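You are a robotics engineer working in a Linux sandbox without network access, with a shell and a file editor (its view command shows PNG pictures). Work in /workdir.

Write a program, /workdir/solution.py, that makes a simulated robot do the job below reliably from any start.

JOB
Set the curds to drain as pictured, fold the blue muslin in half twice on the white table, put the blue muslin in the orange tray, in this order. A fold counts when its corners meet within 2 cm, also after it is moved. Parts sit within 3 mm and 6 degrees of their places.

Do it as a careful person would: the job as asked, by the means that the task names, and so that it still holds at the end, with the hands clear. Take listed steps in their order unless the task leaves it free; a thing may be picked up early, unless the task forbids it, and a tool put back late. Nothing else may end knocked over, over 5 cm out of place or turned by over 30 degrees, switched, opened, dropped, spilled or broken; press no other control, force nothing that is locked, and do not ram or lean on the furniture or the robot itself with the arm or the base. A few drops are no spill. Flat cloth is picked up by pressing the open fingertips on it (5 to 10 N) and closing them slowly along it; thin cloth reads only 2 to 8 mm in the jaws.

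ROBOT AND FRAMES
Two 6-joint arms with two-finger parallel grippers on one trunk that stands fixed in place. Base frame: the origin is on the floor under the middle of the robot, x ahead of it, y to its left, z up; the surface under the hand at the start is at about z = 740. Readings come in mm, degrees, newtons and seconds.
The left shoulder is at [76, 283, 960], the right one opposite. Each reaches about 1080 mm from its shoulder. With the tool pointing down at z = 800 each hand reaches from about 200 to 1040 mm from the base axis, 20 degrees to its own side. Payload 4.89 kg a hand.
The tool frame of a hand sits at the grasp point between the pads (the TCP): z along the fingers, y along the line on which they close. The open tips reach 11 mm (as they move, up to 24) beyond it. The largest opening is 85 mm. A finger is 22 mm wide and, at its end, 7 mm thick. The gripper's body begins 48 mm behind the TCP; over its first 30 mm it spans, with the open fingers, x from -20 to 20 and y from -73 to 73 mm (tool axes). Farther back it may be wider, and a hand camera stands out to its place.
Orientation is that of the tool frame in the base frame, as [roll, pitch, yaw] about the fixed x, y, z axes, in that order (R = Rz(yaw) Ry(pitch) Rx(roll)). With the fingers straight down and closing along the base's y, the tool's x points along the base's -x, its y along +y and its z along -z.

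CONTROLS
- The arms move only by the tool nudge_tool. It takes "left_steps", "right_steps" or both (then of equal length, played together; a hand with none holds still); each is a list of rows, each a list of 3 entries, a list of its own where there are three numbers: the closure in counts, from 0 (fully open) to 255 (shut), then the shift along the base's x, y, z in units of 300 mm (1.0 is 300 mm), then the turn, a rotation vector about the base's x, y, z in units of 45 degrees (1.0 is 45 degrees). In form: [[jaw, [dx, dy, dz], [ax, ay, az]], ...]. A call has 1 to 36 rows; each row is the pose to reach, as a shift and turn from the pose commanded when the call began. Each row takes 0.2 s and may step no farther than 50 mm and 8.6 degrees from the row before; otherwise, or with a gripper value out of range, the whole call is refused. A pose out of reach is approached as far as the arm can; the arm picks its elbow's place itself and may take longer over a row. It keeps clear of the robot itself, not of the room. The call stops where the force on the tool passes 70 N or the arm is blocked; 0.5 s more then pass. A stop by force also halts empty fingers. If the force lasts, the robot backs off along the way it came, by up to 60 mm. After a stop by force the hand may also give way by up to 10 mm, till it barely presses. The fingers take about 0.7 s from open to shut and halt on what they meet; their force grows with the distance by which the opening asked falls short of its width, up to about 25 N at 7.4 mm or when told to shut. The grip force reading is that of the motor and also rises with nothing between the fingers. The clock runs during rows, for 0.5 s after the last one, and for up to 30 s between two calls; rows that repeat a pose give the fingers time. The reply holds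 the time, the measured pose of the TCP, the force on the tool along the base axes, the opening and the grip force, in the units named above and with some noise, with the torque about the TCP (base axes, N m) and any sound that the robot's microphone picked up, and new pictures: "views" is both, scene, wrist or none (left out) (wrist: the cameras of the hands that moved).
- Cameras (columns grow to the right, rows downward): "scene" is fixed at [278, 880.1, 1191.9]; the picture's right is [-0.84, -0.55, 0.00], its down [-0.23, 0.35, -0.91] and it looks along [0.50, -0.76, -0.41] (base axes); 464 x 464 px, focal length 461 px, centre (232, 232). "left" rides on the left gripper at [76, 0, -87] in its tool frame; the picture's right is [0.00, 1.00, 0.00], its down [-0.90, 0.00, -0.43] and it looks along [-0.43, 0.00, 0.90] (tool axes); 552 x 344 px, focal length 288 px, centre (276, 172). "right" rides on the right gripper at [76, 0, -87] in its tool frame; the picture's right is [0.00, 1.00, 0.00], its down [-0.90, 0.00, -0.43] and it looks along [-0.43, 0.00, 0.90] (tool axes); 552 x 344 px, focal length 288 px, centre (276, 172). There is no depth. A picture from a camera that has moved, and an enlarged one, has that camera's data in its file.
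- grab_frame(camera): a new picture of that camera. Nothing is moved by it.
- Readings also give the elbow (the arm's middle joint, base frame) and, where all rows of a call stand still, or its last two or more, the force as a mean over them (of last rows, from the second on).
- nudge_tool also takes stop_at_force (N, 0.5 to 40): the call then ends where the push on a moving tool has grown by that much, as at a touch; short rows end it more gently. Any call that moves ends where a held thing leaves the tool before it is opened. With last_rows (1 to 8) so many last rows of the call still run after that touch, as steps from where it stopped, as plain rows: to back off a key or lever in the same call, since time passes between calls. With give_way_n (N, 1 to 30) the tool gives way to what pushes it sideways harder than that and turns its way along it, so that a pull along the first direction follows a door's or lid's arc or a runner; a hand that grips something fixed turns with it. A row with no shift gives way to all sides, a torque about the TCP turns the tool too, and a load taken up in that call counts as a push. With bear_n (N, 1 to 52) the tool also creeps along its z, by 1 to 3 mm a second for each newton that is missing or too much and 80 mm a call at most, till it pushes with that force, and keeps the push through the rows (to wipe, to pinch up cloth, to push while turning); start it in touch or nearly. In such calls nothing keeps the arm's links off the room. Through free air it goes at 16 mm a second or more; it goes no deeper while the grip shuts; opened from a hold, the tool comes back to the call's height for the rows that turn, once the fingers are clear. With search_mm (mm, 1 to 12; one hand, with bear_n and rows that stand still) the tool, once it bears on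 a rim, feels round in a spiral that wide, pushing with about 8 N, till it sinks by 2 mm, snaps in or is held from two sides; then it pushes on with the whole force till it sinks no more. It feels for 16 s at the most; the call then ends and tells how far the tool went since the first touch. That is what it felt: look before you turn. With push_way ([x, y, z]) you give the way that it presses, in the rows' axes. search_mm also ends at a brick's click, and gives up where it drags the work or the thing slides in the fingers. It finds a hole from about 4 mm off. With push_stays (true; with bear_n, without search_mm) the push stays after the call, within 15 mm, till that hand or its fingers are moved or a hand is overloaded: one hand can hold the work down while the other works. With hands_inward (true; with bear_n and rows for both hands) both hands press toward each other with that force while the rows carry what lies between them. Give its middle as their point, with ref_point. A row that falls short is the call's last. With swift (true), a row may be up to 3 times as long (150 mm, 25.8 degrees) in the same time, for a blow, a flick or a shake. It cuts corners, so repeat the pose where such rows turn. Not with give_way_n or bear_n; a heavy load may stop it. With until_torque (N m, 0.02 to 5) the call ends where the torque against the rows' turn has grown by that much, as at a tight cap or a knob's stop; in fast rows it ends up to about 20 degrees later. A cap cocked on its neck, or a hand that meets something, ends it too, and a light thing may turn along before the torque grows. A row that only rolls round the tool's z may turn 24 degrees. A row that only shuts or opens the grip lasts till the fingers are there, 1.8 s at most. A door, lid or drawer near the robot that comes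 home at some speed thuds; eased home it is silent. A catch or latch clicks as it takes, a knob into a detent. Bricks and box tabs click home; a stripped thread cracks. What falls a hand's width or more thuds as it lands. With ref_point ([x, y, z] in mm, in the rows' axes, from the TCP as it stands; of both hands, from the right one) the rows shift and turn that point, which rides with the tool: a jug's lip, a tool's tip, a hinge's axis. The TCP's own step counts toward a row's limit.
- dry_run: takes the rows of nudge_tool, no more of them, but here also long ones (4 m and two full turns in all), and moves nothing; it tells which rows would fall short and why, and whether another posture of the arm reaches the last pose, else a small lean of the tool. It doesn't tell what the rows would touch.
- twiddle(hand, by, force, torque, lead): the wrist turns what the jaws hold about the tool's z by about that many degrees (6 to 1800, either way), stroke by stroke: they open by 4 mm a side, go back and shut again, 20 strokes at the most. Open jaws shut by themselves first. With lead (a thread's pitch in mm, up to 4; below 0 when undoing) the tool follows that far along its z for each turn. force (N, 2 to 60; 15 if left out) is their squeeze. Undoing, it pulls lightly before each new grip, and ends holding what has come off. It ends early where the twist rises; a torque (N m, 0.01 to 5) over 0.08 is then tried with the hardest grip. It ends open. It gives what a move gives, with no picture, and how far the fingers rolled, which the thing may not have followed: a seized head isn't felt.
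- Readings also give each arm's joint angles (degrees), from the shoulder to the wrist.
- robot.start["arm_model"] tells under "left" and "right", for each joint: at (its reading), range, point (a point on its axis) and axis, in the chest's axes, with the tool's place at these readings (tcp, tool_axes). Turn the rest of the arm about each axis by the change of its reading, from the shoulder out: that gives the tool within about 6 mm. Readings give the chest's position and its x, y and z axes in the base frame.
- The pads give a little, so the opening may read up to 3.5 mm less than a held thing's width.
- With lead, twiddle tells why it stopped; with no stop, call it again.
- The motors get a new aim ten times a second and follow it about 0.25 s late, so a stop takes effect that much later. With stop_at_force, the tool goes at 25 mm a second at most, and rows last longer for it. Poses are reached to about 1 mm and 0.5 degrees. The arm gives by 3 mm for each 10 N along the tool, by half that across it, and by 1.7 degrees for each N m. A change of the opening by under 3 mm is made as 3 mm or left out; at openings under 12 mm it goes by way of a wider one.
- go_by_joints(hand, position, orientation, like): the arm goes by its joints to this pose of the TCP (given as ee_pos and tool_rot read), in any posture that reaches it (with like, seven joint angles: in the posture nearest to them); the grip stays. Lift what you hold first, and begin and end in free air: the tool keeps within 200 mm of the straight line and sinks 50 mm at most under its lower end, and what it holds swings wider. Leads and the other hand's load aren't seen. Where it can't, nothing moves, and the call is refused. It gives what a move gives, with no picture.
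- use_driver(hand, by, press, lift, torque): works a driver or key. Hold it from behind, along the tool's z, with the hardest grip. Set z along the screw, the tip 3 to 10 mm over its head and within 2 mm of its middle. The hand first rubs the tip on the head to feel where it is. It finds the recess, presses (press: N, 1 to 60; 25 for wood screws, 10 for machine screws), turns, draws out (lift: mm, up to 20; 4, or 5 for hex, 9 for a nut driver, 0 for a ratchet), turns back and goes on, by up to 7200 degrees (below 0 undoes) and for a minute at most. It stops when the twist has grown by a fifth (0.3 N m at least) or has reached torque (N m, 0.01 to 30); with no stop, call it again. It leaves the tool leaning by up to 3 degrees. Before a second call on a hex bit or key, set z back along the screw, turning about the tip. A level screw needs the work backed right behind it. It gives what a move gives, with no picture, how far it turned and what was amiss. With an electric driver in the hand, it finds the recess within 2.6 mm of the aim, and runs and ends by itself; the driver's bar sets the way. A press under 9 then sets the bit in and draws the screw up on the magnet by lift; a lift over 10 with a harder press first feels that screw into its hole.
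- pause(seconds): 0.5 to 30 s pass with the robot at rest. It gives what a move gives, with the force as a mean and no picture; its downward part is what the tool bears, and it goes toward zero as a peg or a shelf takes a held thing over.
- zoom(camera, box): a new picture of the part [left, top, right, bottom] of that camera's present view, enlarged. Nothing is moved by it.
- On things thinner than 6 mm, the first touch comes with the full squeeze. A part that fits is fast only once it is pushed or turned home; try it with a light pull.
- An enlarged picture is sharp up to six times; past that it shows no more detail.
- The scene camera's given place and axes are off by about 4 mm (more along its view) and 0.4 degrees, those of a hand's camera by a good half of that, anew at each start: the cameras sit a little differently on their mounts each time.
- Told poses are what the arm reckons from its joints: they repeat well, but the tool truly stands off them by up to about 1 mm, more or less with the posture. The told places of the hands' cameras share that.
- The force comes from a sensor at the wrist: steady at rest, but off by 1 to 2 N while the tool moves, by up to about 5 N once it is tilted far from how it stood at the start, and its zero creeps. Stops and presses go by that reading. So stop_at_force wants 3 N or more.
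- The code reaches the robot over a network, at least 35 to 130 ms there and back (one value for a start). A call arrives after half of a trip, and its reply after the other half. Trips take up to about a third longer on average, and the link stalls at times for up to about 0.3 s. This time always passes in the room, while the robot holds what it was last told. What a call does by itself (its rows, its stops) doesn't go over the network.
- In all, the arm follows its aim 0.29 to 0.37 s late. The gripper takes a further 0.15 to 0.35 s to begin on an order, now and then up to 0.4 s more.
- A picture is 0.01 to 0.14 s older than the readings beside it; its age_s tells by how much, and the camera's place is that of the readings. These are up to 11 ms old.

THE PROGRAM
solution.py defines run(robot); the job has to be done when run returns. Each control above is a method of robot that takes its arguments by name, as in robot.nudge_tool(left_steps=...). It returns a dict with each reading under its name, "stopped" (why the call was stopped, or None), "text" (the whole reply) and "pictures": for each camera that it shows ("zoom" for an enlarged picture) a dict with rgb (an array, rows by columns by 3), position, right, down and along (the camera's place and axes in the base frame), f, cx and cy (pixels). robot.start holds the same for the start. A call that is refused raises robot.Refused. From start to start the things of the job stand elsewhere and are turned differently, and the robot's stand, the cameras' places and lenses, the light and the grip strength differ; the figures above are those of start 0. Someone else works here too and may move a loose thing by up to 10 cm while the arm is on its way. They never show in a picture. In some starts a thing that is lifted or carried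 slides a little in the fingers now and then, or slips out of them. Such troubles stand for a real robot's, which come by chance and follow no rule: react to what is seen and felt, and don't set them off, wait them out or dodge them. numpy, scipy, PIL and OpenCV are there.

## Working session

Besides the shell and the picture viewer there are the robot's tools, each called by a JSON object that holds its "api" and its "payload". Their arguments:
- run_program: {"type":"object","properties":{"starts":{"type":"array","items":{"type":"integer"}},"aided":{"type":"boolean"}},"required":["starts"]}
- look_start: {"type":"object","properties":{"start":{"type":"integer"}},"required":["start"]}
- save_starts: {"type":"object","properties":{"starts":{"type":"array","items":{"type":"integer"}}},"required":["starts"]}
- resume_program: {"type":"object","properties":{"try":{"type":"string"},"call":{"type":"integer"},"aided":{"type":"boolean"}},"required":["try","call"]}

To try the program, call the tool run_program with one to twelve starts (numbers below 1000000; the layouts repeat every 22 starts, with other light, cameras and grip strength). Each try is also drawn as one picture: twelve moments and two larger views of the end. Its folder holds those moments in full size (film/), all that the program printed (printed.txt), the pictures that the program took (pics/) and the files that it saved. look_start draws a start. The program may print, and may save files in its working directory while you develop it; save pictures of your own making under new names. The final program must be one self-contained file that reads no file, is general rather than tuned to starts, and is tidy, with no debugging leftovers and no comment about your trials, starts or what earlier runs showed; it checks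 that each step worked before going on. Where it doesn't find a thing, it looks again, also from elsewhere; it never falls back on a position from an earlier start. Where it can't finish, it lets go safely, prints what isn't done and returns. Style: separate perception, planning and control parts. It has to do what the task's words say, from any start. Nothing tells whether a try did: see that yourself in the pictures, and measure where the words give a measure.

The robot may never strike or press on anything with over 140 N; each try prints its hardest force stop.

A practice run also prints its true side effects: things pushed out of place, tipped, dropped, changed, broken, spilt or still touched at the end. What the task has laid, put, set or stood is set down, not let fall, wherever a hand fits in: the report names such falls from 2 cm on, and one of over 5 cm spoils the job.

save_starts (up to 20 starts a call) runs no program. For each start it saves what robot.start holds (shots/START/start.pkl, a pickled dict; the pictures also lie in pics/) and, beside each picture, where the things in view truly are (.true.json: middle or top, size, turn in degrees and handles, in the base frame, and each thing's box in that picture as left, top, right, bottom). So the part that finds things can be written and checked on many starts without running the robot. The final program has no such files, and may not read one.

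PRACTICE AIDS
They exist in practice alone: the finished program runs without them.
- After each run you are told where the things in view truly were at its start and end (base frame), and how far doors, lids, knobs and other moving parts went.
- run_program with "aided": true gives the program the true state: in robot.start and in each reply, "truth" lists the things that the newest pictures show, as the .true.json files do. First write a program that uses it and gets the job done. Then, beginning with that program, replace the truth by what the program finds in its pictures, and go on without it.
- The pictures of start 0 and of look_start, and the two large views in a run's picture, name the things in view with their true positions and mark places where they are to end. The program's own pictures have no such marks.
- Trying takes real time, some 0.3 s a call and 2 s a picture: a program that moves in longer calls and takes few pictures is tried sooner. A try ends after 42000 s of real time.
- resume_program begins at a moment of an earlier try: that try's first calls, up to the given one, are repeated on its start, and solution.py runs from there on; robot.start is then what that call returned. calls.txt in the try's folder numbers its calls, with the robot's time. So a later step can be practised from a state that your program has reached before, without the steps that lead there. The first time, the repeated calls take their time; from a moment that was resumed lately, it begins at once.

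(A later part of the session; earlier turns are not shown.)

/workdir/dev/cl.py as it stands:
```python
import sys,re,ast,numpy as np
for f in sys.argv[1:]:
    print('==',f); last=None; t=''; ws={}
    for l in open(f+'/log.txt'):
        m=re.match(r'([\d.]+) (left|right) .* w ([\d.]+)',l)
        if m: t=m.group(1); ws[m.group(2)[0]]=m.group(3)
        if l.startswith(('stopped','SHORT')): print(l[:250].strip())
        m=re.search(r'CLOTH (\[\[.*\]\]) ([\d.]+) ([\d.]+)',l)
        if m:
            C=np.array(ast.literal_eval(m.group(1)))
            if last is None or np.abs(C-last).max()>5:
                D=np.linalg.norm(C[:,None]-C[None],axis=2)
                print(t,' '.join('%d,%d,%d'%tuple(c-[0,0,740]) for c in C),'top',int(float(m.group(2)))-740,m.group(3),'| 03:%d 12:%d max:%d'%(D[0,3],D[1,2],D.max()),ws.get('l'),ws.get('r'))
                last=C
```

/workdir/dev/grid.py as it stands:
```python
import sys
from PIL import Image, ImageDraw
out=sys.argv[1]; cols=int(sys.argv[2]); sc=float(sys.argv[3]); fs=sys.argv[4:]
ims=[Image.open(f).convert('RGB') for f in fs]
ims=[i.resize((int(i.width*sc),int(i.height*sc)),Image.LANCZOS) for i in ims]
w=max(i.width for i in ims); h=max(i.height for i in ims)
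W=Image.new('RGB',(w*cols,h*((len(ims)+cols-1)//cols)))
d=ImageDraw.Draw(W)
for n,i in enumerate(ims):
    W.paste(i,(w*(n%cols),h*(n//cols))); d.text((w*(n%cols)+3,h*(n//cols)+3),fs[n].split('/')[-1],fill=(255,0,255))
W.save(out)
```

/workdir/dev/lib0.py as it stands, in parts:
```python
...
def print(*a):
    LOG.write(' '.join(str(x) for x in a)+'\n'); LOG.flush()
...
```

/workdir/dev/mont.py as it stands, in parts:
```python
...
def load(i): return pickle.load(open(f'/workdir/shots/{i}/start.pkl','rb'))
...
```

{"api": "run_program", "payload": {"starts": [0,1,2,3,4,10], "aided": true}}

```text
start 0: the program ran to its end; ended at 72 s after 33 calls; force stops 0; side effects: none; picture: runs/016_start0/film.png
truly, at the start (base frame, mm): green curd mould middle [851.0, 190.0, 770.0], turned -96.0 degrees; stemmed follower middle [787.0, 323.0, 770.0], turned -85.0 degrees; ring weight middle [772.0, 421.0, 750.0], turned -90.0 degrees; yellow curd mould middle [937.0, 199.0, 770.0], turned -91.0 degrees; stemmed follower middle [772.0, 215.0, 770.0], turned -78.0 degrees; ring weight middle [865.0, 404.0, 750.0], turned -60.0 degrees; red curd mould middle [652.0, 107.0, 770.0], turned -90.0 degrees; stemmed follower middle [888.0, 331.0, 770.0], turned -89.0 degrees; ring weight middle [954.0, 401.0, 750.0], turned -82.0 degrees; pressing bar middle [679.0, 297.0, 746.0], turned -73.0 degrees; blue muslin middle [836.0, -121.0, 740.0], its own corners [[681.0, 38.0, 741.0], [678.0, -265.0, 741.0], [982.0, -273.0, 741.0], [984.0, 29.0, 742.0]], 100% lying open; white table top [950.0, -70.0, 740.0], turned -90.0 degrees; cloth tray top [800.0, -436.0, 744.0], turned -72.0 degrees; orange tray middle [800.0, -436.0, 755.0], turned -72.0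 degrees
truly, at the end (base frame, mm): green curd mould middle [851.0, 190.0, 770.0], turned -96.0 degrees; stemmed follower middle [787.0, 323.0, 770.0], turned -85.0 degrees; ring weight middle [772.0, 421.0, 750.0], turned -90.0 degrees; yellow curd mould middle [937.0, 199.0, 770.0], turned -91.0 degrees; stemmed follower middle [772.0, 215.0, 770.0], turned -78.0 degrees; ring weight middle [865.0, 404.0, 750.0], turned -60.0 degrees; red curd mould middle [652.0, 107.0, 770.0], turned -90.0 degrees; stemmed follower middle [888.0, 331.0, 770.0], turned -89.0 degrees; ring weight middle [954.0, 401.0, 750.0], turned -82.0 degrees; pressing bar middle [679.0, 297.0, 746.0], turned -73.0 degrees; blue muslin middle [762.0, -453.0, 753.0], its own corners [[738.0, -552.0, 745.0], [733.0, -537.0, 746.0], [731.0, -536.0, 745.0], [741.0, -544.0, 763.0]], 22% lying open; white table top [950.0, -70.0, 740.0], turned -90.0 degrees; cloth tray top [800.0, -436.0, 744.0], turned -72.0 degrees; orange tray middle [800.0, -436.0, 755.0], turned -72.0 degrees

start 1: the program ran to its end; ended at 81 s after 34 calls; force stops 0; side effects: none; picture: runs/016_start1/film.png
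truly, at the start (base frame, mm): green curd mould middle [849.0, 198.0, 770.0], turned -85.0 degrees; stemmed follower middle [720.0, 286.0, 770.0], turned -89.0 degrees; ring weight middle [759.0, 383.0, 750.0], turned -80.0 degrees; yellow curd mould middle [942.0, 202.0, 770.0], turned -111.0 degrees; stemmed follower middle [790.0, 273.0, 770.0], turned -89.0 degrees; ring weight middle [845.0, 362.0, 750.0], turned -90.0 degrees; red curd mould middle [758.0, 185.0, 770.0], turned -64.0 degrees; stemmed follower middle [916.0, 291.0, 770.0], turned -80.0 degrees; ring weight middle [954.0, 367.0, 750.0], turned -109.0 degrees; pressing bar middle [657.0, 266.0, 746.0], turned -92.0 degrees; blue muslin middle [836.0, -121.0, 740.0], its own corners [[681.0, 38.0, 741.0], [678.0, -265.0, 741.0], [982.0, -273.0, 741.0], [984.0, 29.0, 742.0]], 100% lying open; white table top [950.0, -70.0, 740.0], turned -90.0 degrees; cloth tray top [919.0, -432.0, 744.0], turned -94.0 degrees
truly, at the end (base frame, mm): green curd mould middle [849.0, 198.0, 770.0], turned -85.0 degrees; stemmed follower middle [720.0, 286.0, 770.0], turned -89.0 degrees; ring weight middle [759.0, 383.0, 750.0], turned -80.0 degrees; yellow curd mould middle [942.0, 202.0, 770.0], turned -111.0 degrees; stemmed follower middle [790.0, 273.0, 770.0], turned -89.0 degrees; ring weight middle [845.0, 362.0, 750.0], turned -90.0 degrees; red curd mould middle [758.0, 185.0, 770.0], turned -64.0 degrees; stemmed follower middle [916.0, 291.0, 770.0], turned -80.0 degrees; ring weight middle [954.0, 367.0, 750.0], turned -109.0 degrees; pressing bar middle [657.0, 266.0, 746.0], turned -92.0 degrees; blue muslin middle [891.0, -461.0, 751.0], its own corners [[860.0, -504.0, 747.0], [830.0,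 -533.0, 770.0], [834.0, -533.0, 766.0], [835.0, -530.0, 764.0]], 26% lying open; white table top [950.0, -70.0, 740.0], turned -90.0 degrees; cloth tray top [919.0, -432.0, 744.0], turned -94.0 degrees; orange tray middle [919.0, -432.0, 755.0], turned -94.0 degrees

start 2: the program ran to its end; ended at 79 s after 33 calls; force stops 0; side effects: none; picture: runs/016_start2/film.png
truly, at the start (base frame, mm): green curd mould middle [851.0, 185.0, 770.0], turned -101.0 degrees; stemmed follower middle [767.0, 240.0, 770.0], turned -111.0 degrees; ring weight middle [766.0, 361.0, 750.0], turned -80.0 degrees; yellow curd mould middle [939.0, 213.0, 770.0], turned -82.0 degrees; stemmed follower middle [842.0, 299.0, 770.0], turned -86.0 degrees; ring weight middle [844.0, 393.0, 750.0], turned -66.0 degrees; red curd mould middle [676.0, 99.0, 770.0], turned -75.0 degrees; stemmed follower middle [952.0, 295.0, 770.0], turned -97.0 degrees; ring weight middle [936.0, 370.0, 750.0], turned -78.0 degrees; pressing bar middle [689.0, 309.0, 746.0], turned -84.0 degrees; blue muslin middle [836.0, -121.0, 740.0], its own corners [[681.0, 38.0, 741.0], [678.0, -265.0, 741.0], [982.0, -273.0, 741.0], [984.0, 29.0, 742.0]], 100% lying open; white table top [950.0, -70.0, 740.0], turned -90.0 degrees; cloth tray top [947.0, -468.0, 744.0], turned -124.0 degrees
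truly, at the end (base frame, mm): green curd mould middle [851.0, 185.0, 770.0], turned -101.0 degrees; stemmed follower middle [767.0, 240.0, 770.0], turned -111.0 degrees; ring weight middle [766.0, 361.0, 750.0], turned -80.0 degrees; yellow curd mould middle [939.0, 213.0, 770.0], turned -82.0 degrees; stemmed follower middle [842.0, 299.0, 770.0], turned -86.0 degrees; ring weight middle [844.0, 393.0, 750.0], turned -66.0 degrees; red curd mould middle [676.0, 99.0, 770.0], turned -75.0 degrees; stemmed follower middle [952.0, 295.0, 770.0], turned -97.0 degrees; ring weight middle [936.0, 370.0, 750.0], turned -78.0 degrees; pressing bar middle [689.0, 309.0, 746.0], turned -84.0 degrees; blue muslin middle [939.0, -498.0, 748.0], its own corners [[977.0, -594.0, 746.0], [966.0, -587.0, 746.0], [971.0, -589.0, 745.0], [965.0, -583.0, 751.0]], 26% lying open; white table top [950.0, -70.0, 740.0], turned -90.0 degrees; cloth tray top [947.0, -468.0, 744.0], turned -124.0 degrees; orange tray middle [947.0, -468.0, 755.0], turned -124.0 degrees

start 3: the program ran to its end; ended at 45 s after 15 calls; force stops 0; side effects: wj muslin is still touched; picture: runs/016_start3/film.png
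truly, at the start (base frame, mm): green curd mould middle [847.0, 181.0, 770.0], turned -78.0 degrees; stemmed follower middle [749.0, 284.0, 770.0], turned -84.0 degrees; ring weight middle [766.0, 387.0, 750.0], turned -63.0 degrees; yellow curd mould middle [938.0, 202.0, 770.0], turned -104.0 degrees; stemmed follower middle [874.0, 311.0, 770.0], turned -86.0 degrees; ring weight middle [855.0, 408.0, 750.0], turned -119.0 degrees; red curd mould middle [752.0, 192.0, 770.0], turned -90.0 degrees; stemmed follower middle [1021.0, 283.0, 770.0], turned -80.0 degrees; ring weight middle [956.0, 383.0, 750.0], turned -77.0 degrees; pressing bar middle [682.0, 245.0, 746.0], turned -85.0 degrees; blue muslin middle [836.0, -121.0, 740.0], its own corners [[681.0, 38.0, 741.0], [678.0, -265.0, 741.0], [982.0, -273.0, 741.0], [984.0, 29.0, 742.0]], 100% lying open; white table top [950.0, -70.0, 740.0], turned -90.0 degrees; cloth tray top [867.0, -447.0, 744.0], turned -114.0 degrees; old wedge middle [717.0, 764.0, 752.0], turned 10.0 degrees; mustard portion middle [600.0, 765.0, 752.0], turned -90.0 degrees
truly, at the end (base frame, mm): green curd mould middle [847.0, 181.0, 770.0], turned -78.0 degrees; stemmed follower middle [749.0, 284.0, 770.0], turned -84.0 degrees; ring weight middle [766.0, 387.0, 750.0], turned -63.0 degrees; yellow curd mould middle [938.0, 202.0, 770.0], turned -104.0 degrees; stemmed follower middle [874.0, 311.0, 770.0], turned -86.0 degrees; ring weight middle [855.0, 408.0, 750.0], turned -119.0 degrees; red curd mould middle [752.0, 192.0, 770.0], turned -90.0 degrees; stemmed follower middle [1021.0, 283.0, 770.0], turned -80.0 degrees; ring weight middle [956.0, 383.0, 750.0], turned -77.0 degrees; pressing bar middle [682.0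, 245.0, 746.0], turned -85.0 degrees; blue muslin middle [656.0, -112.0, 743.0], its own corners [[586.0, 32.0, 782.0], [589.0, -258.0, 741.0], [594.0, -264.0, 741.0], [591.0, 26.0, 775.0]], 52% lying open; white table top [950.0, -70.0, 740.0], turned -90.0 degrees; cloth tray top [867.0, -447.0, 744.0], turned -114.0 degrees; leaflet middle [1113.0, -7.0, 873.0], turned -86.0 degrees

start 4: the program ran to its end; ended at 75 s after 34 calls; force stops 0; side effects: none; picture: runs/016_start4/film.png
truly, at the start (base frame, mm): green curd mould middle [850.0, 182.0, 770.0], turned -93.0 degrees; stemmed follower middle [752.0, 331.0, 770.0], turned -62.0 degrees; ring weight middle [841.0, 433.0, 750.0], turned -109.0 degrees; yellow curd mould middle [941.0, 187.0, 770.0], turned -105.0 degrees; stemmed follower middle [855.0, 262.0, 770.0], turned -91.0 degrees; ring weight middle [864.0, 361.0, 750.0], turned -74.0 degrees; red curd mould middle [765.0, 194.0, 770.0], turned -88.0 degrees; stemmed follower middle [945.0, 280.0, 770.0], turned -70.0 degrees; ring weight middle [970.0, 400.0, 750.0], turned -108.0 degrees; pressing bar middle [661.0, 228.0, 746.0], turned -76.0 degrees; blue muslin middle [836.0, -121.0, 740.0], its own corners [[681.0, 38.0, 741.0], [678.0, -265.0, 741.0], [982.0, -273.0, 741.0], [984.0, 30.0, 742.0]], 100% lying open; white table top [950.0, -70.0, 740.0], turned -90.0 degrees; cloth tray top [872.0, -462.0, 744.0], turned -65.0 degrees
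truly, at the end (base frame, mm): green curd mould middle [850.0, 182.0, 770.0], turned -93.0 degrees; stemmed follower middle [752.0, 331.0, 770.0], turned -62.0 degrees; ring weight middle [841.0, 433.0, 750.0], turned -109.0 degrees; yellow curd mould middle [941.0, 187.0, 770.0], turned -105.0 degrees; stemmed follower middle [855.0, 262.0, 770.0], turned -91.0 degrees; ring weight middle [864.0, 361.0, 750.0], turned -74.0 degrees; red curd mould middle [765.0, 194.0, 770.0], turned -88.0 degrees; stemmed follower middle [945.0, 280.0, 770.0], turned -70.0 degrees; ring weight middle [970.0, 400.0, 750.0], turned -108.0 degrees; pressing bar middle [661.0, 228.0, 746.0], turned -76.0 degrees; blue muslin middle [848.0, -474.0, 748.0], its own corners [[834.0, -575.0, 746.0], [831.0, -574.0, 746.0], [832.0, -576.0, 745.0], [830.0, -566.0, 751.0]], 27% lying open; white table top [950.0, -70.0, 740.0], turned -90.0 degrees; cloth tray top [872.0, -462.0, 744.0], turned -65.0 degrees; orange tray middle [872.0, -462.0, 755.0], turned -65.0 degrees

start 10: the program ran to its end; ended at 79 s after 33 calls; force stops 0; side effects: none; picture: runs/016_start10/film.png
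truly, at the start (base frame, mm): green curd mould middle [854.0, 186.0, 770.0], turned -90.0 degrees; stemmed follower middle [781.0, 291.0, 770.0], turned -109.0 degrees; ring weight middle [848.0, 442.0, 750.0], turned -80.0 degrees; yellow curd mould middle [950.0, 187.0, 770.0], turned -105.0 degrees; stemmed follower middle [861.0, 289.0, 770.0], turned -99.0 degrees; ring weight middle [783.0, 366.0, 750.0], turned -81.0 degrees; red curd mould middle [755.0, 205.0, 770.0], turned -89.0 degrees; stemmed follower middle [955.0, 281.0, 770.0], turned -83.0 degrees; ring weight middle [957.0, 375.0, 750.0], turned -82.0 degrees; pressing bar middle [634.0, 242.0, 746.0], turned -91.0 degrees; blue muslin middle [836.0, -121.0, 740.0], its own corners [[681.0, 38.0, 741.0], [678.0, -265.0, 741.0], [982.0, -273.0, 741.0], [984.0, 29.0, 742.0]], 100% lying open; white table top [950.0, -70.0, 740.0], turned -90.0 degrees; cloth tray top [800.0, -442.0, 744.0], turned -120.0 degrees
truly, at the end (base frame, mm): green curd mould middle [854.0, 186.0, 770.0], turned -90.0 degrees; stemmed follower middle [781.0, 291.0, 770.0], turned -109.0 degrees; ring weight middle [848.0, 442.0, 750.0], turned -80.0 degrees; yellow curd mould middle [950.0, 187.0, 770.0], turned -105.0 degrees; stemmed follower middle [861.0, 289.0, 770.0], turned -99.0 degrees; ring weight middle [783.0, 366.0, 750.0], turned -81.0 degrees; red curd mould middle [755.0, 205.0, 770.0], turned -89.0 degrees; stemmed follower middle [955.0, 281.0, 770.0], turned -83.0 degrees; ring weight middle [957.0, 375.0, 750.0], turned -82.0 degrees; pressing bar middle [634.0, 242.0, 746.0], turned -91.0 degrees; blue muslin middle [812.0, -467.0, 749.0], its own corners [[826.0, -560.0, 748.0], [838.0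, -558.0, 746.0], [836.0, -569.0, 745.0], [829.0, -551.0, 751.0]], 27% lying open; white table top [950.0, -70.0, 740.0], turned -90.0 degrees; cloth tray top [800.0, -442.0, 744.0], turned -120.0 degrees; orange tray middle [800.0, -442.0, 755.0], turned -120.0 degrees
```

```bash
cd /workdir; python3 dev/cl.py runs/016_start{0,1,2,3,4,10} | awk '/==/||/SHORT/||/stopped/||$1>17' | grep -v -E "top (17|7|14|25|24)[0-9] 0.[01]" | cut -c1-200;  python3 dev/grid.py /tmp/g.png 5 0.6 $(for s in 0 1 2 4 10; do ls runs/016_start$s/pics/*zoom.png | tail -5; done)
```

```text
== runs/016_start0
17.3 580,41,-1 587,-262,0 587,-267,-1 587,35,-1 top 26 0.49 | 03:9 12:5 max:308 2.0 2.0
29.4 583,40,15 587,-262,0 586,-267,-2 589,35,11 top 15 0.54 | 03:8 12:5 max:307 85.1 2.4
42.4 586,-264,20 586,-258,-2 586,-262,-3 592,-263,17 top 23 0.26 | 03:6 12:4 max:23 2.0 2.0
49.2 570,-266,23 588,-257,-15 589,-262,-16 576,-263,24 top 24 0.26 | 03:6 12:5 max:43 85.1 16.1
51.3 576,-270,-18 578,-256,-14 578,-260,-15 575,-263,-6 top 21 0.26 | 03:13 12:4 max:14 85.1 45.1
56.4 584,-271,-14 583,-256,-14 585,-261,-15 573,-263,3 top 21 0.26 | 03:21 12:5 max:21 85.1 45.1
57.7 587,-271,9 596,-253,4 599,-255,2 574,-261,21 top 21 0.26 | 03:20 12:4 max:31 85.1 5.5
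67.8 774,-534,32 764,-518,22 765,-520,20 770,-522,49 top 49 0.2 | 03:21 12:3 max:29 85.1 4.8
69.5 763,-544,29 753,-528,23 754,-530,22 773,-528,44 top 49 0.21 | 03:24 12:2 max:29 85.1 33.7
71.9 738,-552,5 733,-537,6 731,-536,5 741,-544,23 top 45 0.22 | 03:19 12:2 max:22 85.1 85.1
== runs/016_start1
23.2 580,43,-1 581,-260,-2 585,-266,-6 586,37,-1 top 26 0.49 | 03:8 12:8 max:309 2.0 2.0
39.1 611,51,1 582,-252,-2 586,-258,-2 605,43,1 top 24 0.5 | 03:10 12:7 max:310 2.0 41.2
50.3 609,-220,2 580,-258,-2 585,-264,-6 593,-251,18 top 28 0.26 | 03:38 12:8 max:50 2.0 1.2
55.9 608,-221,3 578,-259,-3 584,-265,-7 583,-250,19 top 32 0.27 | 03:41 12:9 max:51 85.3 16.5
65.2 607,-223,3 580,-259,17 580,-260,8 586,-253,29 top 33 0.26 | 03:44 12:9 max:47 85.3 2.9
73.1 1013,-370,223 1005,-396,260 1004,-399,258 1018,-385,265 top 265 0.11 | 03:44 12:3 max:46 85.3 2.3
76.9 862,-501,13 865,-527,51 857,-530,46 873,-520,54 top 54 0.23 | 03:46 12:9 max:46 85.3 2.9
78.4 861,-501,12 849,-530,49 846,-534,40 853,-526,47 top 49 0.24 | 03:43 12:10 max:48 85.3 33.6
81.2 860,-504,7 830,-533,30 834,-533,26 835,-530,24 top 47 0.26 | 03:39 12:5 max:47 85.3 85.3
== runs/016_start2
17.6 831,38,19 825,-265,19 827,-271,19 839,30,23 top 169 0.09 | 03:12 12:6 max:309 2.0 2.0
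22.7 581,43,-1 582,-260,-2 586,-267,-3 586,36,-2 top 26 0.49 | 03:8 12:8 max:310 2.0 2.0
34.9 584,42,15 582,-260,-2 586,-266,-3 588,35,11 top 15 0.54 | 03:9 12:7 max:308 85.2 2.4
47.7 586,-262,20 581,-256,-4 585,-262,-5 591,-260,18 top 26 0.25 | 03:5 12:7 max:25 2.0 2.0
54.6 577,-266,19 581,-256,-12 586,-262,-13 580,-257,23 top 24 0.26 | 03:10 12:7 max:36 85.2 15.9
56.6 577,-268,-9 576,-256,-8 580,-262,-9 576,-258,2 top 24 0.26 | 03:14 12:7 max:14 85.2 45.2
63.9 577,-266,21 581,-252,14 587,-257,12 578,-257,19 top 25 0.27 | 03:9 12:8 max:16 85.2 3.6
74.7 975,-551,51 966,-551,40 972,-552,35 966,-550,44 top 51 0.24 | 03:11 12:7 max:16 85.2 3.2
76.1 976,-568,46 965,-567,36 970,-567,35 965,-565,38 top 46 0.25 | 03:13 12:5 max:14 85.2 34.0
78.8 977,-594,6 966,-587,6 971,-589,5 965,-583,11 top 39 0.26 | 03:17 12:5 max:17 85.2 85.2
== runs/016_start3
18.7 832,38,20 826,-265,19 828,-271,19 839,31,23 top 169 0.09 | 03:10 12:6 max:309 2.0 2.0
23.8 581,42,0 582,-260,-1 587,-267,-1 588,36,0 top 26 0.49 | 03:9 12:8 max:309 2.0 2.0
37.5 583,42,17 583,-260,-1 587,-266,-1 590,35,12 top 17 0.53 | 03:11 12:7 max:308 85.3 2.0
43.9 583,42,17 589,-257,1 594,-263,1 590,35,12 top 17 0.51 | 03:11 12:7 max:305 0.0 2.0
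stopped in row 4 (left hand): the held thing left the tool; the commanded pose is now the measured one
SHORT right [39.8, 56.1, 0.0, 108.4, 217.4, 123.3, -47.8] ["left joints allow a turn about the tool's z of: [190.0, -150.0]", "right joints allow a turn about the tool's z of: [220.0, -120.0]", 'stopp
== runs/016_start4
18.1 580,43,-1 581,-260,-2 586,-266,-6 586,37,-2 top 24 0.5 | 03:8 12:8 max:309 2.0 2.0
32.4 602,49,2 583,-254,-2 587,-260,-2 602,41,1 top 19 0.49 | 03:8 12:7 max:309 4.0 40.4
43.7 585,-263,10 581,-263,-3 586,-268,-6 586,-259,10 top 28 0.27 | 03:4 12:7 max:18 4.0 2.0
50.2 580,-264,5 581,-263,-3 586,-268,-7 579,-259,9 top 20 0.27 | 03:6 12:8 max:19 85.2 16.0
52.5 581,-265,-4 582,-263,-6 587,-268,-7 580,-259,-2 top 20 0.27 | 03:6 12:7 max:12 85.2 44.9
60.0 588,-267,11 589,-264,9 592,-268,7 586,-261,13 top 19 0.27 | 03:6 12:5 max:11 85.2 4.0
71.2 855,-554,32 853,-553,33 856,-556,28 851,-549,34 top 37 0.24 | 03:6 12:6 max:10 85.2 2.9
72.7 846,-566,29 843,-564,30 844,-566,28 842,-560,30 top 30 0.26 | 03:7 12:3 max:7 85.2 34.1
75.2 834,-575,6 831,-574,6 832,-576,5 830,-566,11 top 23 0.27 | 03:11 12:2 max:11 85.2 85.2
== runs/016_start10
23.6 581,43,0 582,-260,-2 585,-265,-7 588,37,0 top 25 0.49 | 03:9 12:7 max:308 2.0 2.0
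27.4 581,39,0 592,-264,1 585,-265,-6 588,37,0 top 16 0.53 | 03:7 12:9 max:304 29.9 29.9
35.0 584,39,15 592,-264,1 585,-265,-5 591,36,10 top 16 0.53 | 03:9 12:9 max:304 85.2 2.4
47.8 587,-263,20 598,-268,2 590,-270,0 595,-266,16 top 33 0.26 | 03:9 12:8 max:21 2.0 2.0
52.5 586,-263,20 590,-271,1 582,-270,-1 594,-266,17 top 34 0.27 | 03:9 12:8 max:22 85.2 2.0
54.1 576,-262,21 589,-272,-4 586,-271,-13 583,-260,20 top 34 0.27 | 03:7 12:9 max:36 85.2 16.0
56.1 572,-262,-1 582,-271,0 576,-270,-3 579,-261,3 top 34 0.28 | 03:8 12:6 max:13 85.2 45.2
64.3 575,-260,19 584,-270,15 579,-268,17 579,-260,17 top 34 0.27 | 03:4 12:5 max:14 85.2 3.6
75.1 820,-524,44 834,-523,42 831,-524,46 821,-523,40 top 46 0.24 | 03:4 12:5 max:14 85.2 3.2
76.7 822,-540,38 836,-538,35 834,-539,42 826,-537,33 top 42 0.27 | 03:7 12:7 max:14 85.2 34.0
78.5 826,-560,8 838,-558,6 836,-569,5 829,-551,11 top 29 0.27 | 03:9 12:11 max:20 85.2 84.8
```

View /tmp/g.png

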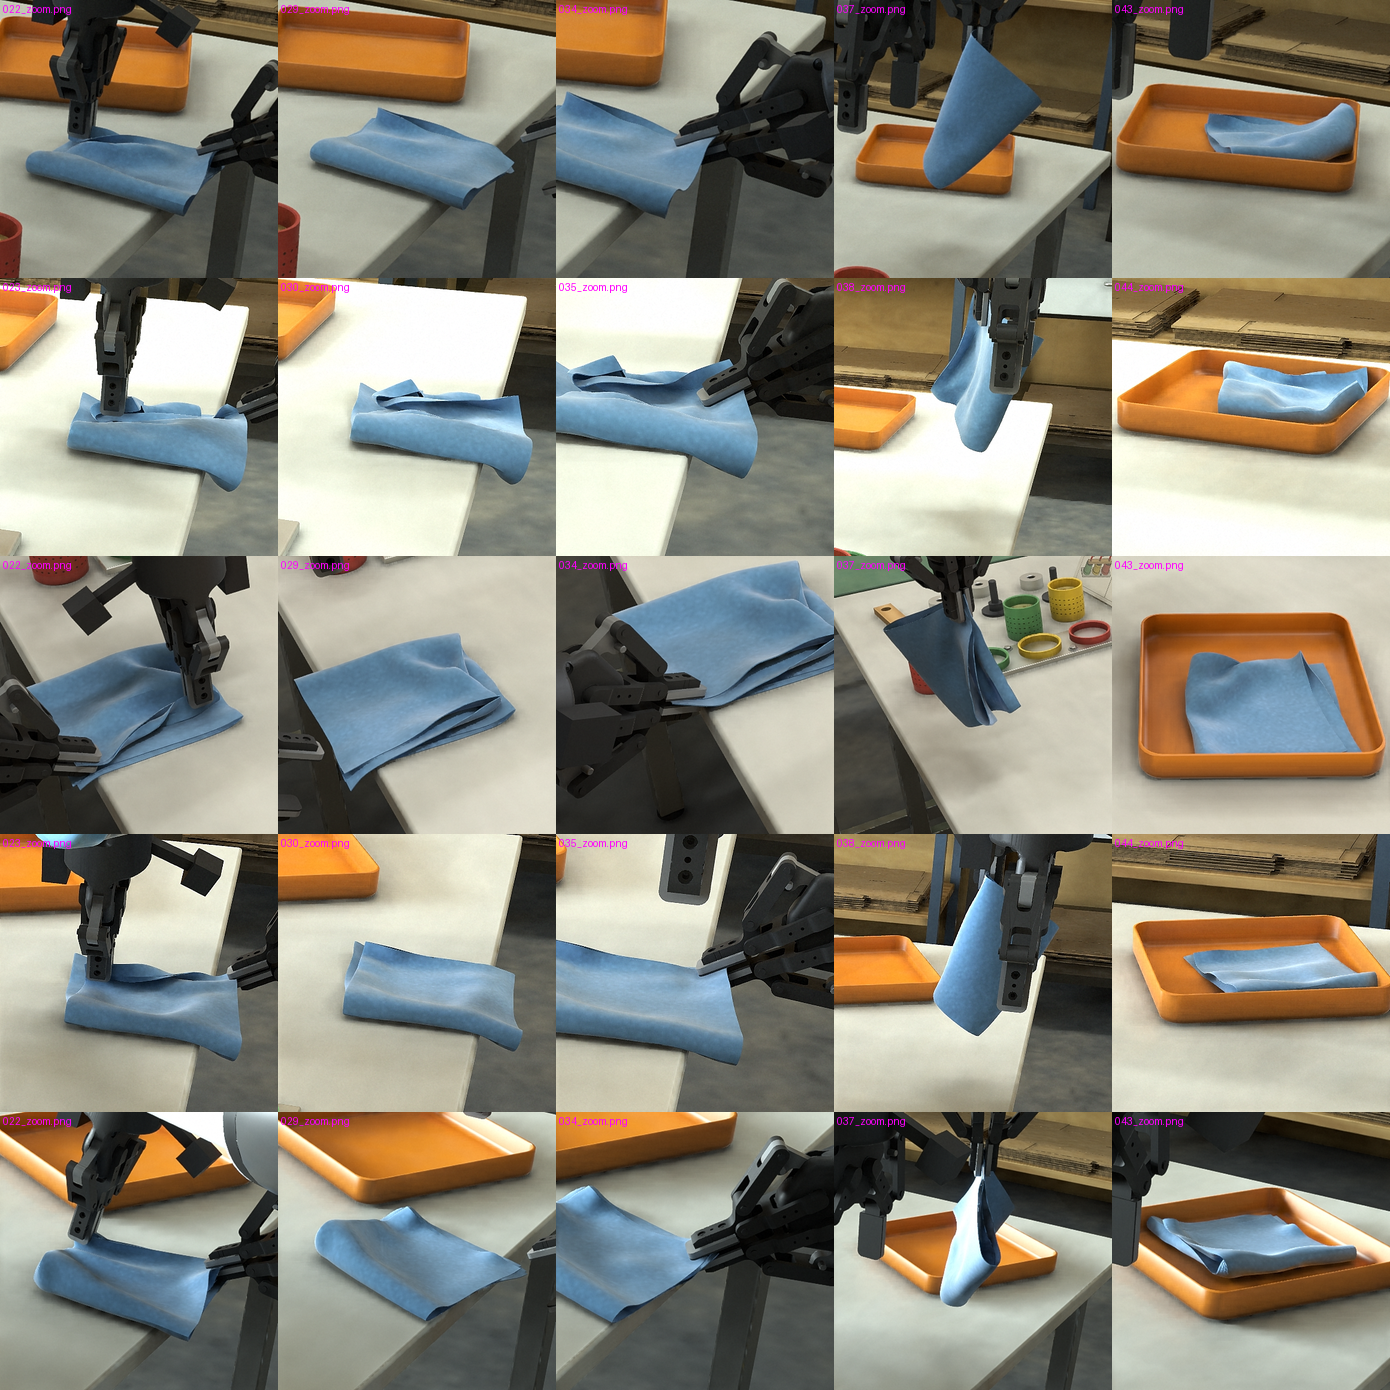

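```bash
cd /workdir && ls runs/004_start0/pics | grep png | tr '\n' ' '; python3 - <<'EOF'
import json,pickle
t=json.load(open('shots/0/pics/000_left.true.json'))
print(type(t), [x for x in (t if isinstance(t,list) else t['things'])][:4] if True else '')
s=pickle.load(open('shots/0/start.pkl','rb'))
print([ (j['range']) for j in s['arm_model']['left']['joints']] if 'joints' in s['arm_model']['left'] else s['arm_model']['left'])
EOF
python3 dev/grid.py /tmp/g.png 3 0.9 $(ls runs/004_start0/pics/*.png | grep -v 000_ | head -9)
```

```text
000_left.png 000_right.png 000_scene.png 001_left.png 002_zoom.png 003_zoom.png 004_zoom.png 005_zoom.png 006_left.png 008_zoom.png 009_zoom.png 010_zoom.png 011_left.png 012_left.png 012_scene.png 013_zoom.png 014_zoom.png 015_zoom.png <class 'dict'> [{'name': 'green curd mould', 'centre': [851.0, 190.0, 770.0], 'size': [58.0, 58.0, 60.0], 'yaw': -96.0, 'tilt': 0, 'foot_top_z': [740.0, 800.0], 'box': [151, 255, 190, 315]}, {'name': 'stemmed follower', 'centre': [787.0, 323.0, 770.0], 'size': [50.0, 50.0, 60.0], 'yaw': -85.0, 'tilt': 0, 'foot_top_z': [740.0, 800.0], 'box': [238, 220, 274, 267]}, {'name': 'ring weight', 'centre': [772.0, 421.0, 750.0], 'size': [42.0, 42.0, 20.0], 'yaw': -90.0, 'tilt': 0, 'foot_top_z': [740.0, 760.0], 'box': [311, 212, 344, 246]}, {'name': 'yellow curd mould', 'centre': [937.0, 199.0, 770.0], 'size': [58.0, 58.0, 60.0], 'yaw': -91.0, 'tilt': 0, 'foot_top_z': [740.0, 800.0], 'box': [153, 295, 202, 344]}]
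{'at': [-6.76, 9.9, 0.0, 103.01, 112.91, 89.99, -6.74], 'range': [[-170.0, 170.0], [-95.0, 112.0], [0.0, 0.0], [2.0, 164.0], [-66.0, 273.0], [-170.0, 170.0], [-175.0, 175.0]], 'point': [[60.0, 420.0, 0.0], [76.2, 283.0, 0.0], [76.2, 283.0, 0.0], [133.4, 421.6, 418.7], [492.0, 464.1, 266.1], [506.9, 338.0, 266.1], [606.2, 349.8, 166.1]], 'axis': [[0.0, 0.0, -1.0], [-0.1177, 0.9931, 0.0], [0.0, 0.0, 0.0], [-0.1177, 0.9931, 0.0], [0.1177, -0.9931, 0.0], [0.9931, 0.1177, 0.0], [0.0, 0.0002, 1.0]], 'slides': [False, False, False, False, False, False, False], 'tcp': [606.2, 349.7, 24.0], 'tool_axes': [[-1.0, -0.0003, 0.0], [-0.0003, 1.0, -0.0002], [0.0, -0.0002, -1.0]]}
```

View /tmp/g.png

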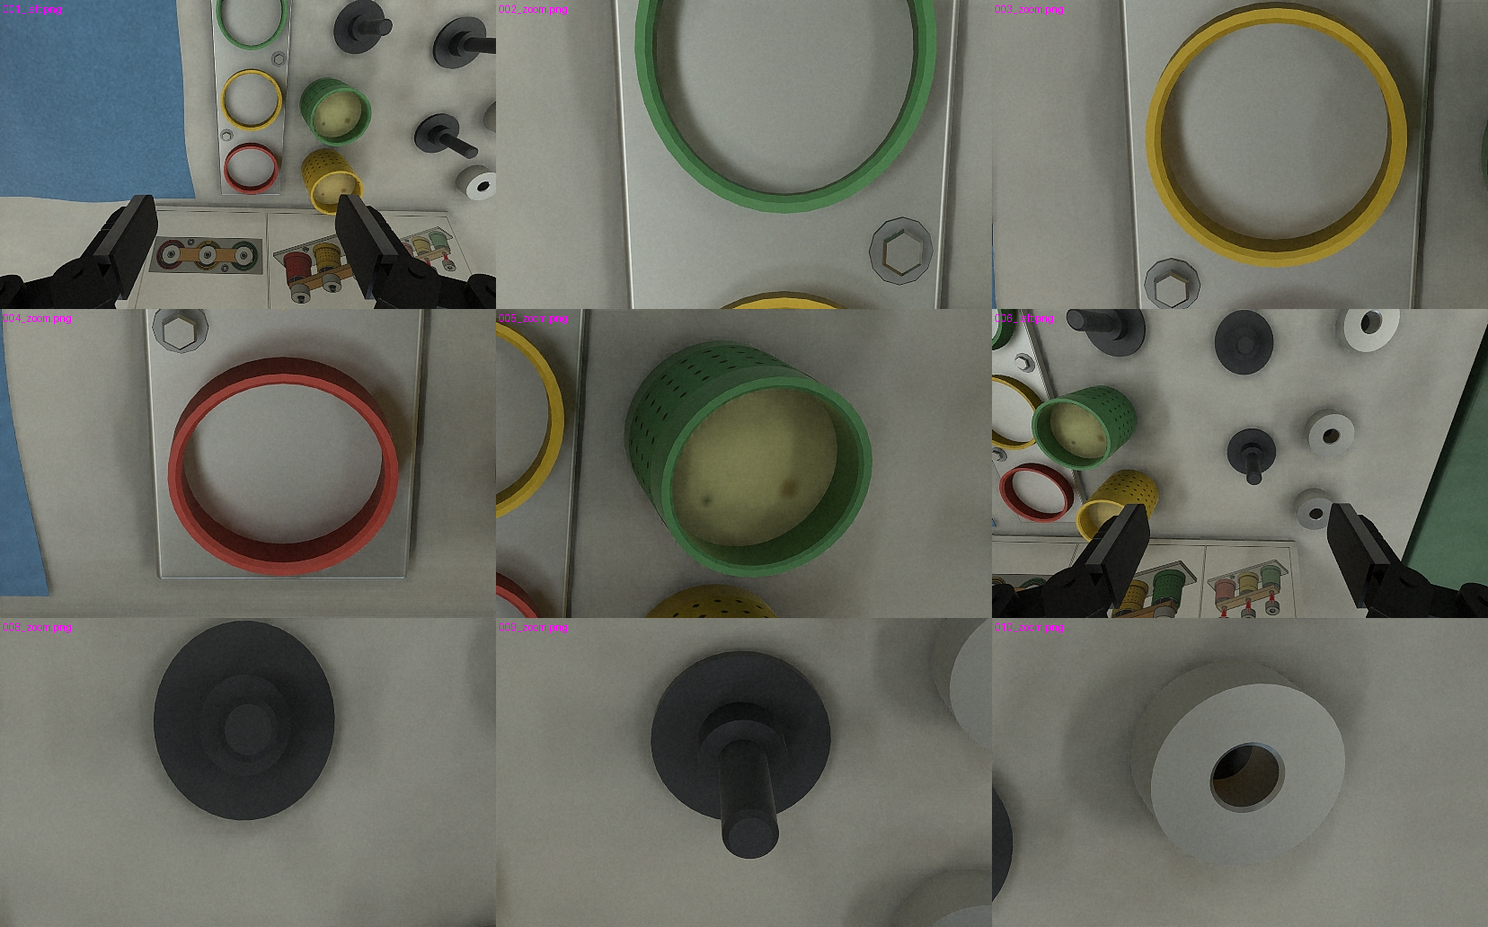

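```bash
cd /workdir; ls; ls dev runs | head -80; cat dev/lib0.py
```

```text
dev
pics
runs
shots
solution.py
start0
dev:
a1.py
cl.py
e1.py
e10.py
e11.py
e2.py
e3.py
e4.py
e5.py
e6.py
e7.py
e8.py
e9.py
g.png
grid.py
lib0.py
lib1.py
m1.png
m2.png
m3.png
mont.py
util.py

runs:
002_start0
004_start0
005_start2
006_start1
006_start2
006_start4
007_start1
007_start2
007_start4
008_start1
008_start10
008_start2
008_start4
009_start0
009_start1
009_start10
009_start2
009_start4
010_start1
011_start0
011_start1
011_start10
011_start2
011_start4
012_start0
012_start1
012_start10
012_start2
012_start4
013_start0
013_start1
013_start10
013_start2
013_start4
014_start0
014_start1
014_start10
014_start2
014_start3
014_start4
015_start0
015_start1
015_start10
015_start2
015_start3
015_start4
016_start0
016_start1
016_start10
016_start2
016_start3
016_start4
import math, pickle
import numpy as np
from scipy.spatial.transform import Rotation as Rot
LOG=open('log.txt','w')
def print(*a):
    LOG.write(' '.join(str(x) for x in a)+'\n'); LOG.flush()
DOWN = np.diag([-1.0, 1.0, -1.0])
def tool_rot(yaw=0.0, lean=0.0):
    return (Rot.from_euler('z', yaw, degrees=True) * Rot.from_euler('y', -lean, degrees=True)).as_matrix() @ DOWN
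class Ctl:
    def __init__(s, robot):
        s.robot = robot; s.r = robot.start; s.jaw = {h: int(np.clip(round((85-s.r[h+'_grip_width'])*3),0,255)) for h in ('left','right')}
    def pose(s, h):
        return np.array(s.r[h+'_ee_pos'], float), Rot.from_euler('xyz', s.r[h+'_tool_rot'], degrees=True).as_matrix()
    def rows(s, h, way, step=40.0, n=None):
        p0, R0 = s.pose(h); out = []; pa, Ra = p0, R0
        for k,w in enumerate(way):
            pb = np.array(w[0], float) if w[0] is not None else pa; Rb = w[1] if len(w)>1 and w[1] is not None else Ra
            rv = Rot.from_matrix(Rb @ Ra.T).as_rotvec()
            m = n[k] if n else max(1, math.ceil(np.linalg.norm(pb-pa)/step), math.ceil(np.degrees(np.linalg.norm(rv))/7.5))
            ja = s.jaw[h]; jb = w[2] if len(w)>2 and w[2] is not None else ja
            for i in range(1, m+1):
                t = i/m
                R = Rot.from_rotvec(rv*t).as_matrix() @ Ra
                out.append([int(round(ja+(jb-ja)*t)), ((pa+(pb-pa)*t-p0)/300).tolist(), (Rot.from_matrix(R@R0.T).as_rotvec(degrees=True)/45).tolist()])
            s.jaw[h]=jb
            pa, Ra = pb, Rb
        return out
    def go(s, h, *way, step=40.0, n=None, hold=0, **kw):
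        rows = s.rows(h, way, step, n); rows += [rows[-1]]*hold
        s.r = s.robot.nudge_tool(**{h+'_steps': rows}, **kw)
        s.say(h); return s.r
    def go2(s, L, R, n, hold=0, **kw):
        a = s.rows('left', L, n=n); b = s.rows('right', R, n=n)
        s.r = s.robot.nudge_tool(left_steps=a+[a[-1]]*hold, right_steps=b+[b[-1]]*hold, **kw)
        s.say('left'); s.say('right'); return s.r
    def say(s,h):
        r=s.r
        print(r['time'], h, r[h+'_ee_pos'], r[h+'_tool_rot'], 'F', r[h+'_force'], 'w', r[h+'_grip_width'], r[h+'_grasp_force'], (r['stopped'] or '')[:40], r.get('sound',''))
    def grip(s, h, jaw, n=3, **kw):
        s.jaw[h]=jaw
        s.r = s.robot.nudge_tool(**{h+'_steps': [[jaw,[0,0,0],[0,0,0]]]*n}, **kw); s.say(h); return s.r
def project(pic, P):
    d = np.asarray(P, float) - np.asarray(pic['position'])
    z = d @ np.asarray(pic['along'])
    return np.stack([pic['cx'] + pic['f']*(d@np.asarray(pic['right']))/z, pic['cy'] + pic['f']*(d@np.asarray(pic['down']))/z], -1)
def truth(r, name):
    return [t for t in r['truth'] if t['name']==name]
def jaw(w): return int(np.clip(round((85.1-w)*3.0),0,255))
def szoom(c, P, half=200):
    pic=c.robot.start['pictures']['scene'] if 'scene' in c.robot.start['pictures'] else c.robot.grab_frame(camera='scene')['pictures']['scene']
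    u,v=project(pic,P); w=half*pic['f']/np.linalg.norm(np.array(P)-pic['position']); w=max(w,39)
    u=np.clip(u,w,464-w); v=np.clip(v,w,464-w)
    r=c.robot.zoom(camera='scene', box=[int(u-w),int(v-w),int(u+w),int(v+w)])
    cloth(r); return r
def cloth(r):
    for t in r.get('truth',[]):
        if t['name']=='blue muslin': print('   CLOTH', [[int(x) for x in q] for q in t['own_corners']], t['top_z'], t['lies_open'], {k:v for k,v in t.items() if k not in ('name','centre','corners','own_corners','top_z','lies_open','box')})
STARTS={(606,349):0,(642,390):1,(623,270):2,(690,405):3,(687,326):4,(560,331):5,(376,645):6,(515,328):7,(675,423):8,(369,643):9,(652,351):10,(619,328):11}
def which(robot):
    p=robot.start['left_ee_pos']; return STARTS.get((int(p[0]),int(p[1])))
def rot(axis,deg): return Rot.from_rotvec(np.array(axis,float)*deg,degrees=True).as_matrix()
X,Y,Z=np.eye(3)
def spare(h,p,R):
    s=1 if h=='left' else -1
    c=np.asarray(p)-242.1*R[:,2]-[60,420*s,960]
    th=math.atan2(c[1],c[0])+s*math.asin(134/math.hypot(c[0],c[1]))
    a=np.array([-math.sin(th),math.cos(th),0]); u=np.cross(R[:,2],a); u/=np.linalg.norm(u)
    w=c-100*u; w=w-a*(w@a)
    return 817-np.linalg.norm(w)
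def reach(h,tip,R,margin=14,depth=24):
    s=1 if h=='left' else -1
    d=np.array([tip[0]-60,tip[1]-420*s,0.]); d/=np.linalg.norm(d)
    for l in np.arange(0,45,1.0):
        Q=rot(np.cross(d,Z),l)@R
        if spare(h,tip-depth*Q[:,2],Q)>margin: break
    return (tip-depth*Q[:,2],Q)
def path(c,ways,step=30.,hold=0,**kw):
    hs=list(ways); K=len(ways[hs[0]]); n=[1]*K
    for h in hs:
        pa,Ra=c.pose(h)
        for k,w in enumerate(ways[h]):
            pb=pa if w[0] is None else np.array(w[0],float); Rb=Ra if w[1] is None else w[1]
            n[k]=max(n[k],math.ceil(np.linalg.norm(pb-pa)/step-0.05),math.ceil(np.degrees(Rot.from_matrix(Rb@Ra.T).magnitude())/8)); pa,Ra=pb,Rb
    if sum(n)+hold>36 and K>1:
        path(c,{h:ways[h][:K//2] for h in hs},step); return path(c,{h:ways[h][K//2:] for h in hs},step,hold,**kw)
    args={}
    for h in hs:
        a=c.rows(h,ways[h],n=n); args[h+'_steps']=a+[a[-1]]*hold
    c.r=c.robot.nudge_tool(**args,**kw)
    for h in hs: c.say(h)
    if c.r['stopped']: print(c.r['stopped'])
    for h in hs:
        if ways[h][-1][0] is not None and np.linalg.norm(c.pose(h)[0]-ways[h][-1][0])>8 and not kw.get('stop_at_force'):
            print('SHORT',h,c.r[h+'_joint angles'],[l for l in c.r['text'].split('\n') if not l.startswith(('left_','right_','time','chest','truth'))][:3]); raise SystemExit
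    cloth(c.r); return c.r
def corners(r): return np.array(truth(r,'blue muslin')[0]['own_corners'])
V3=lambda *a: np.array(a,float)
```

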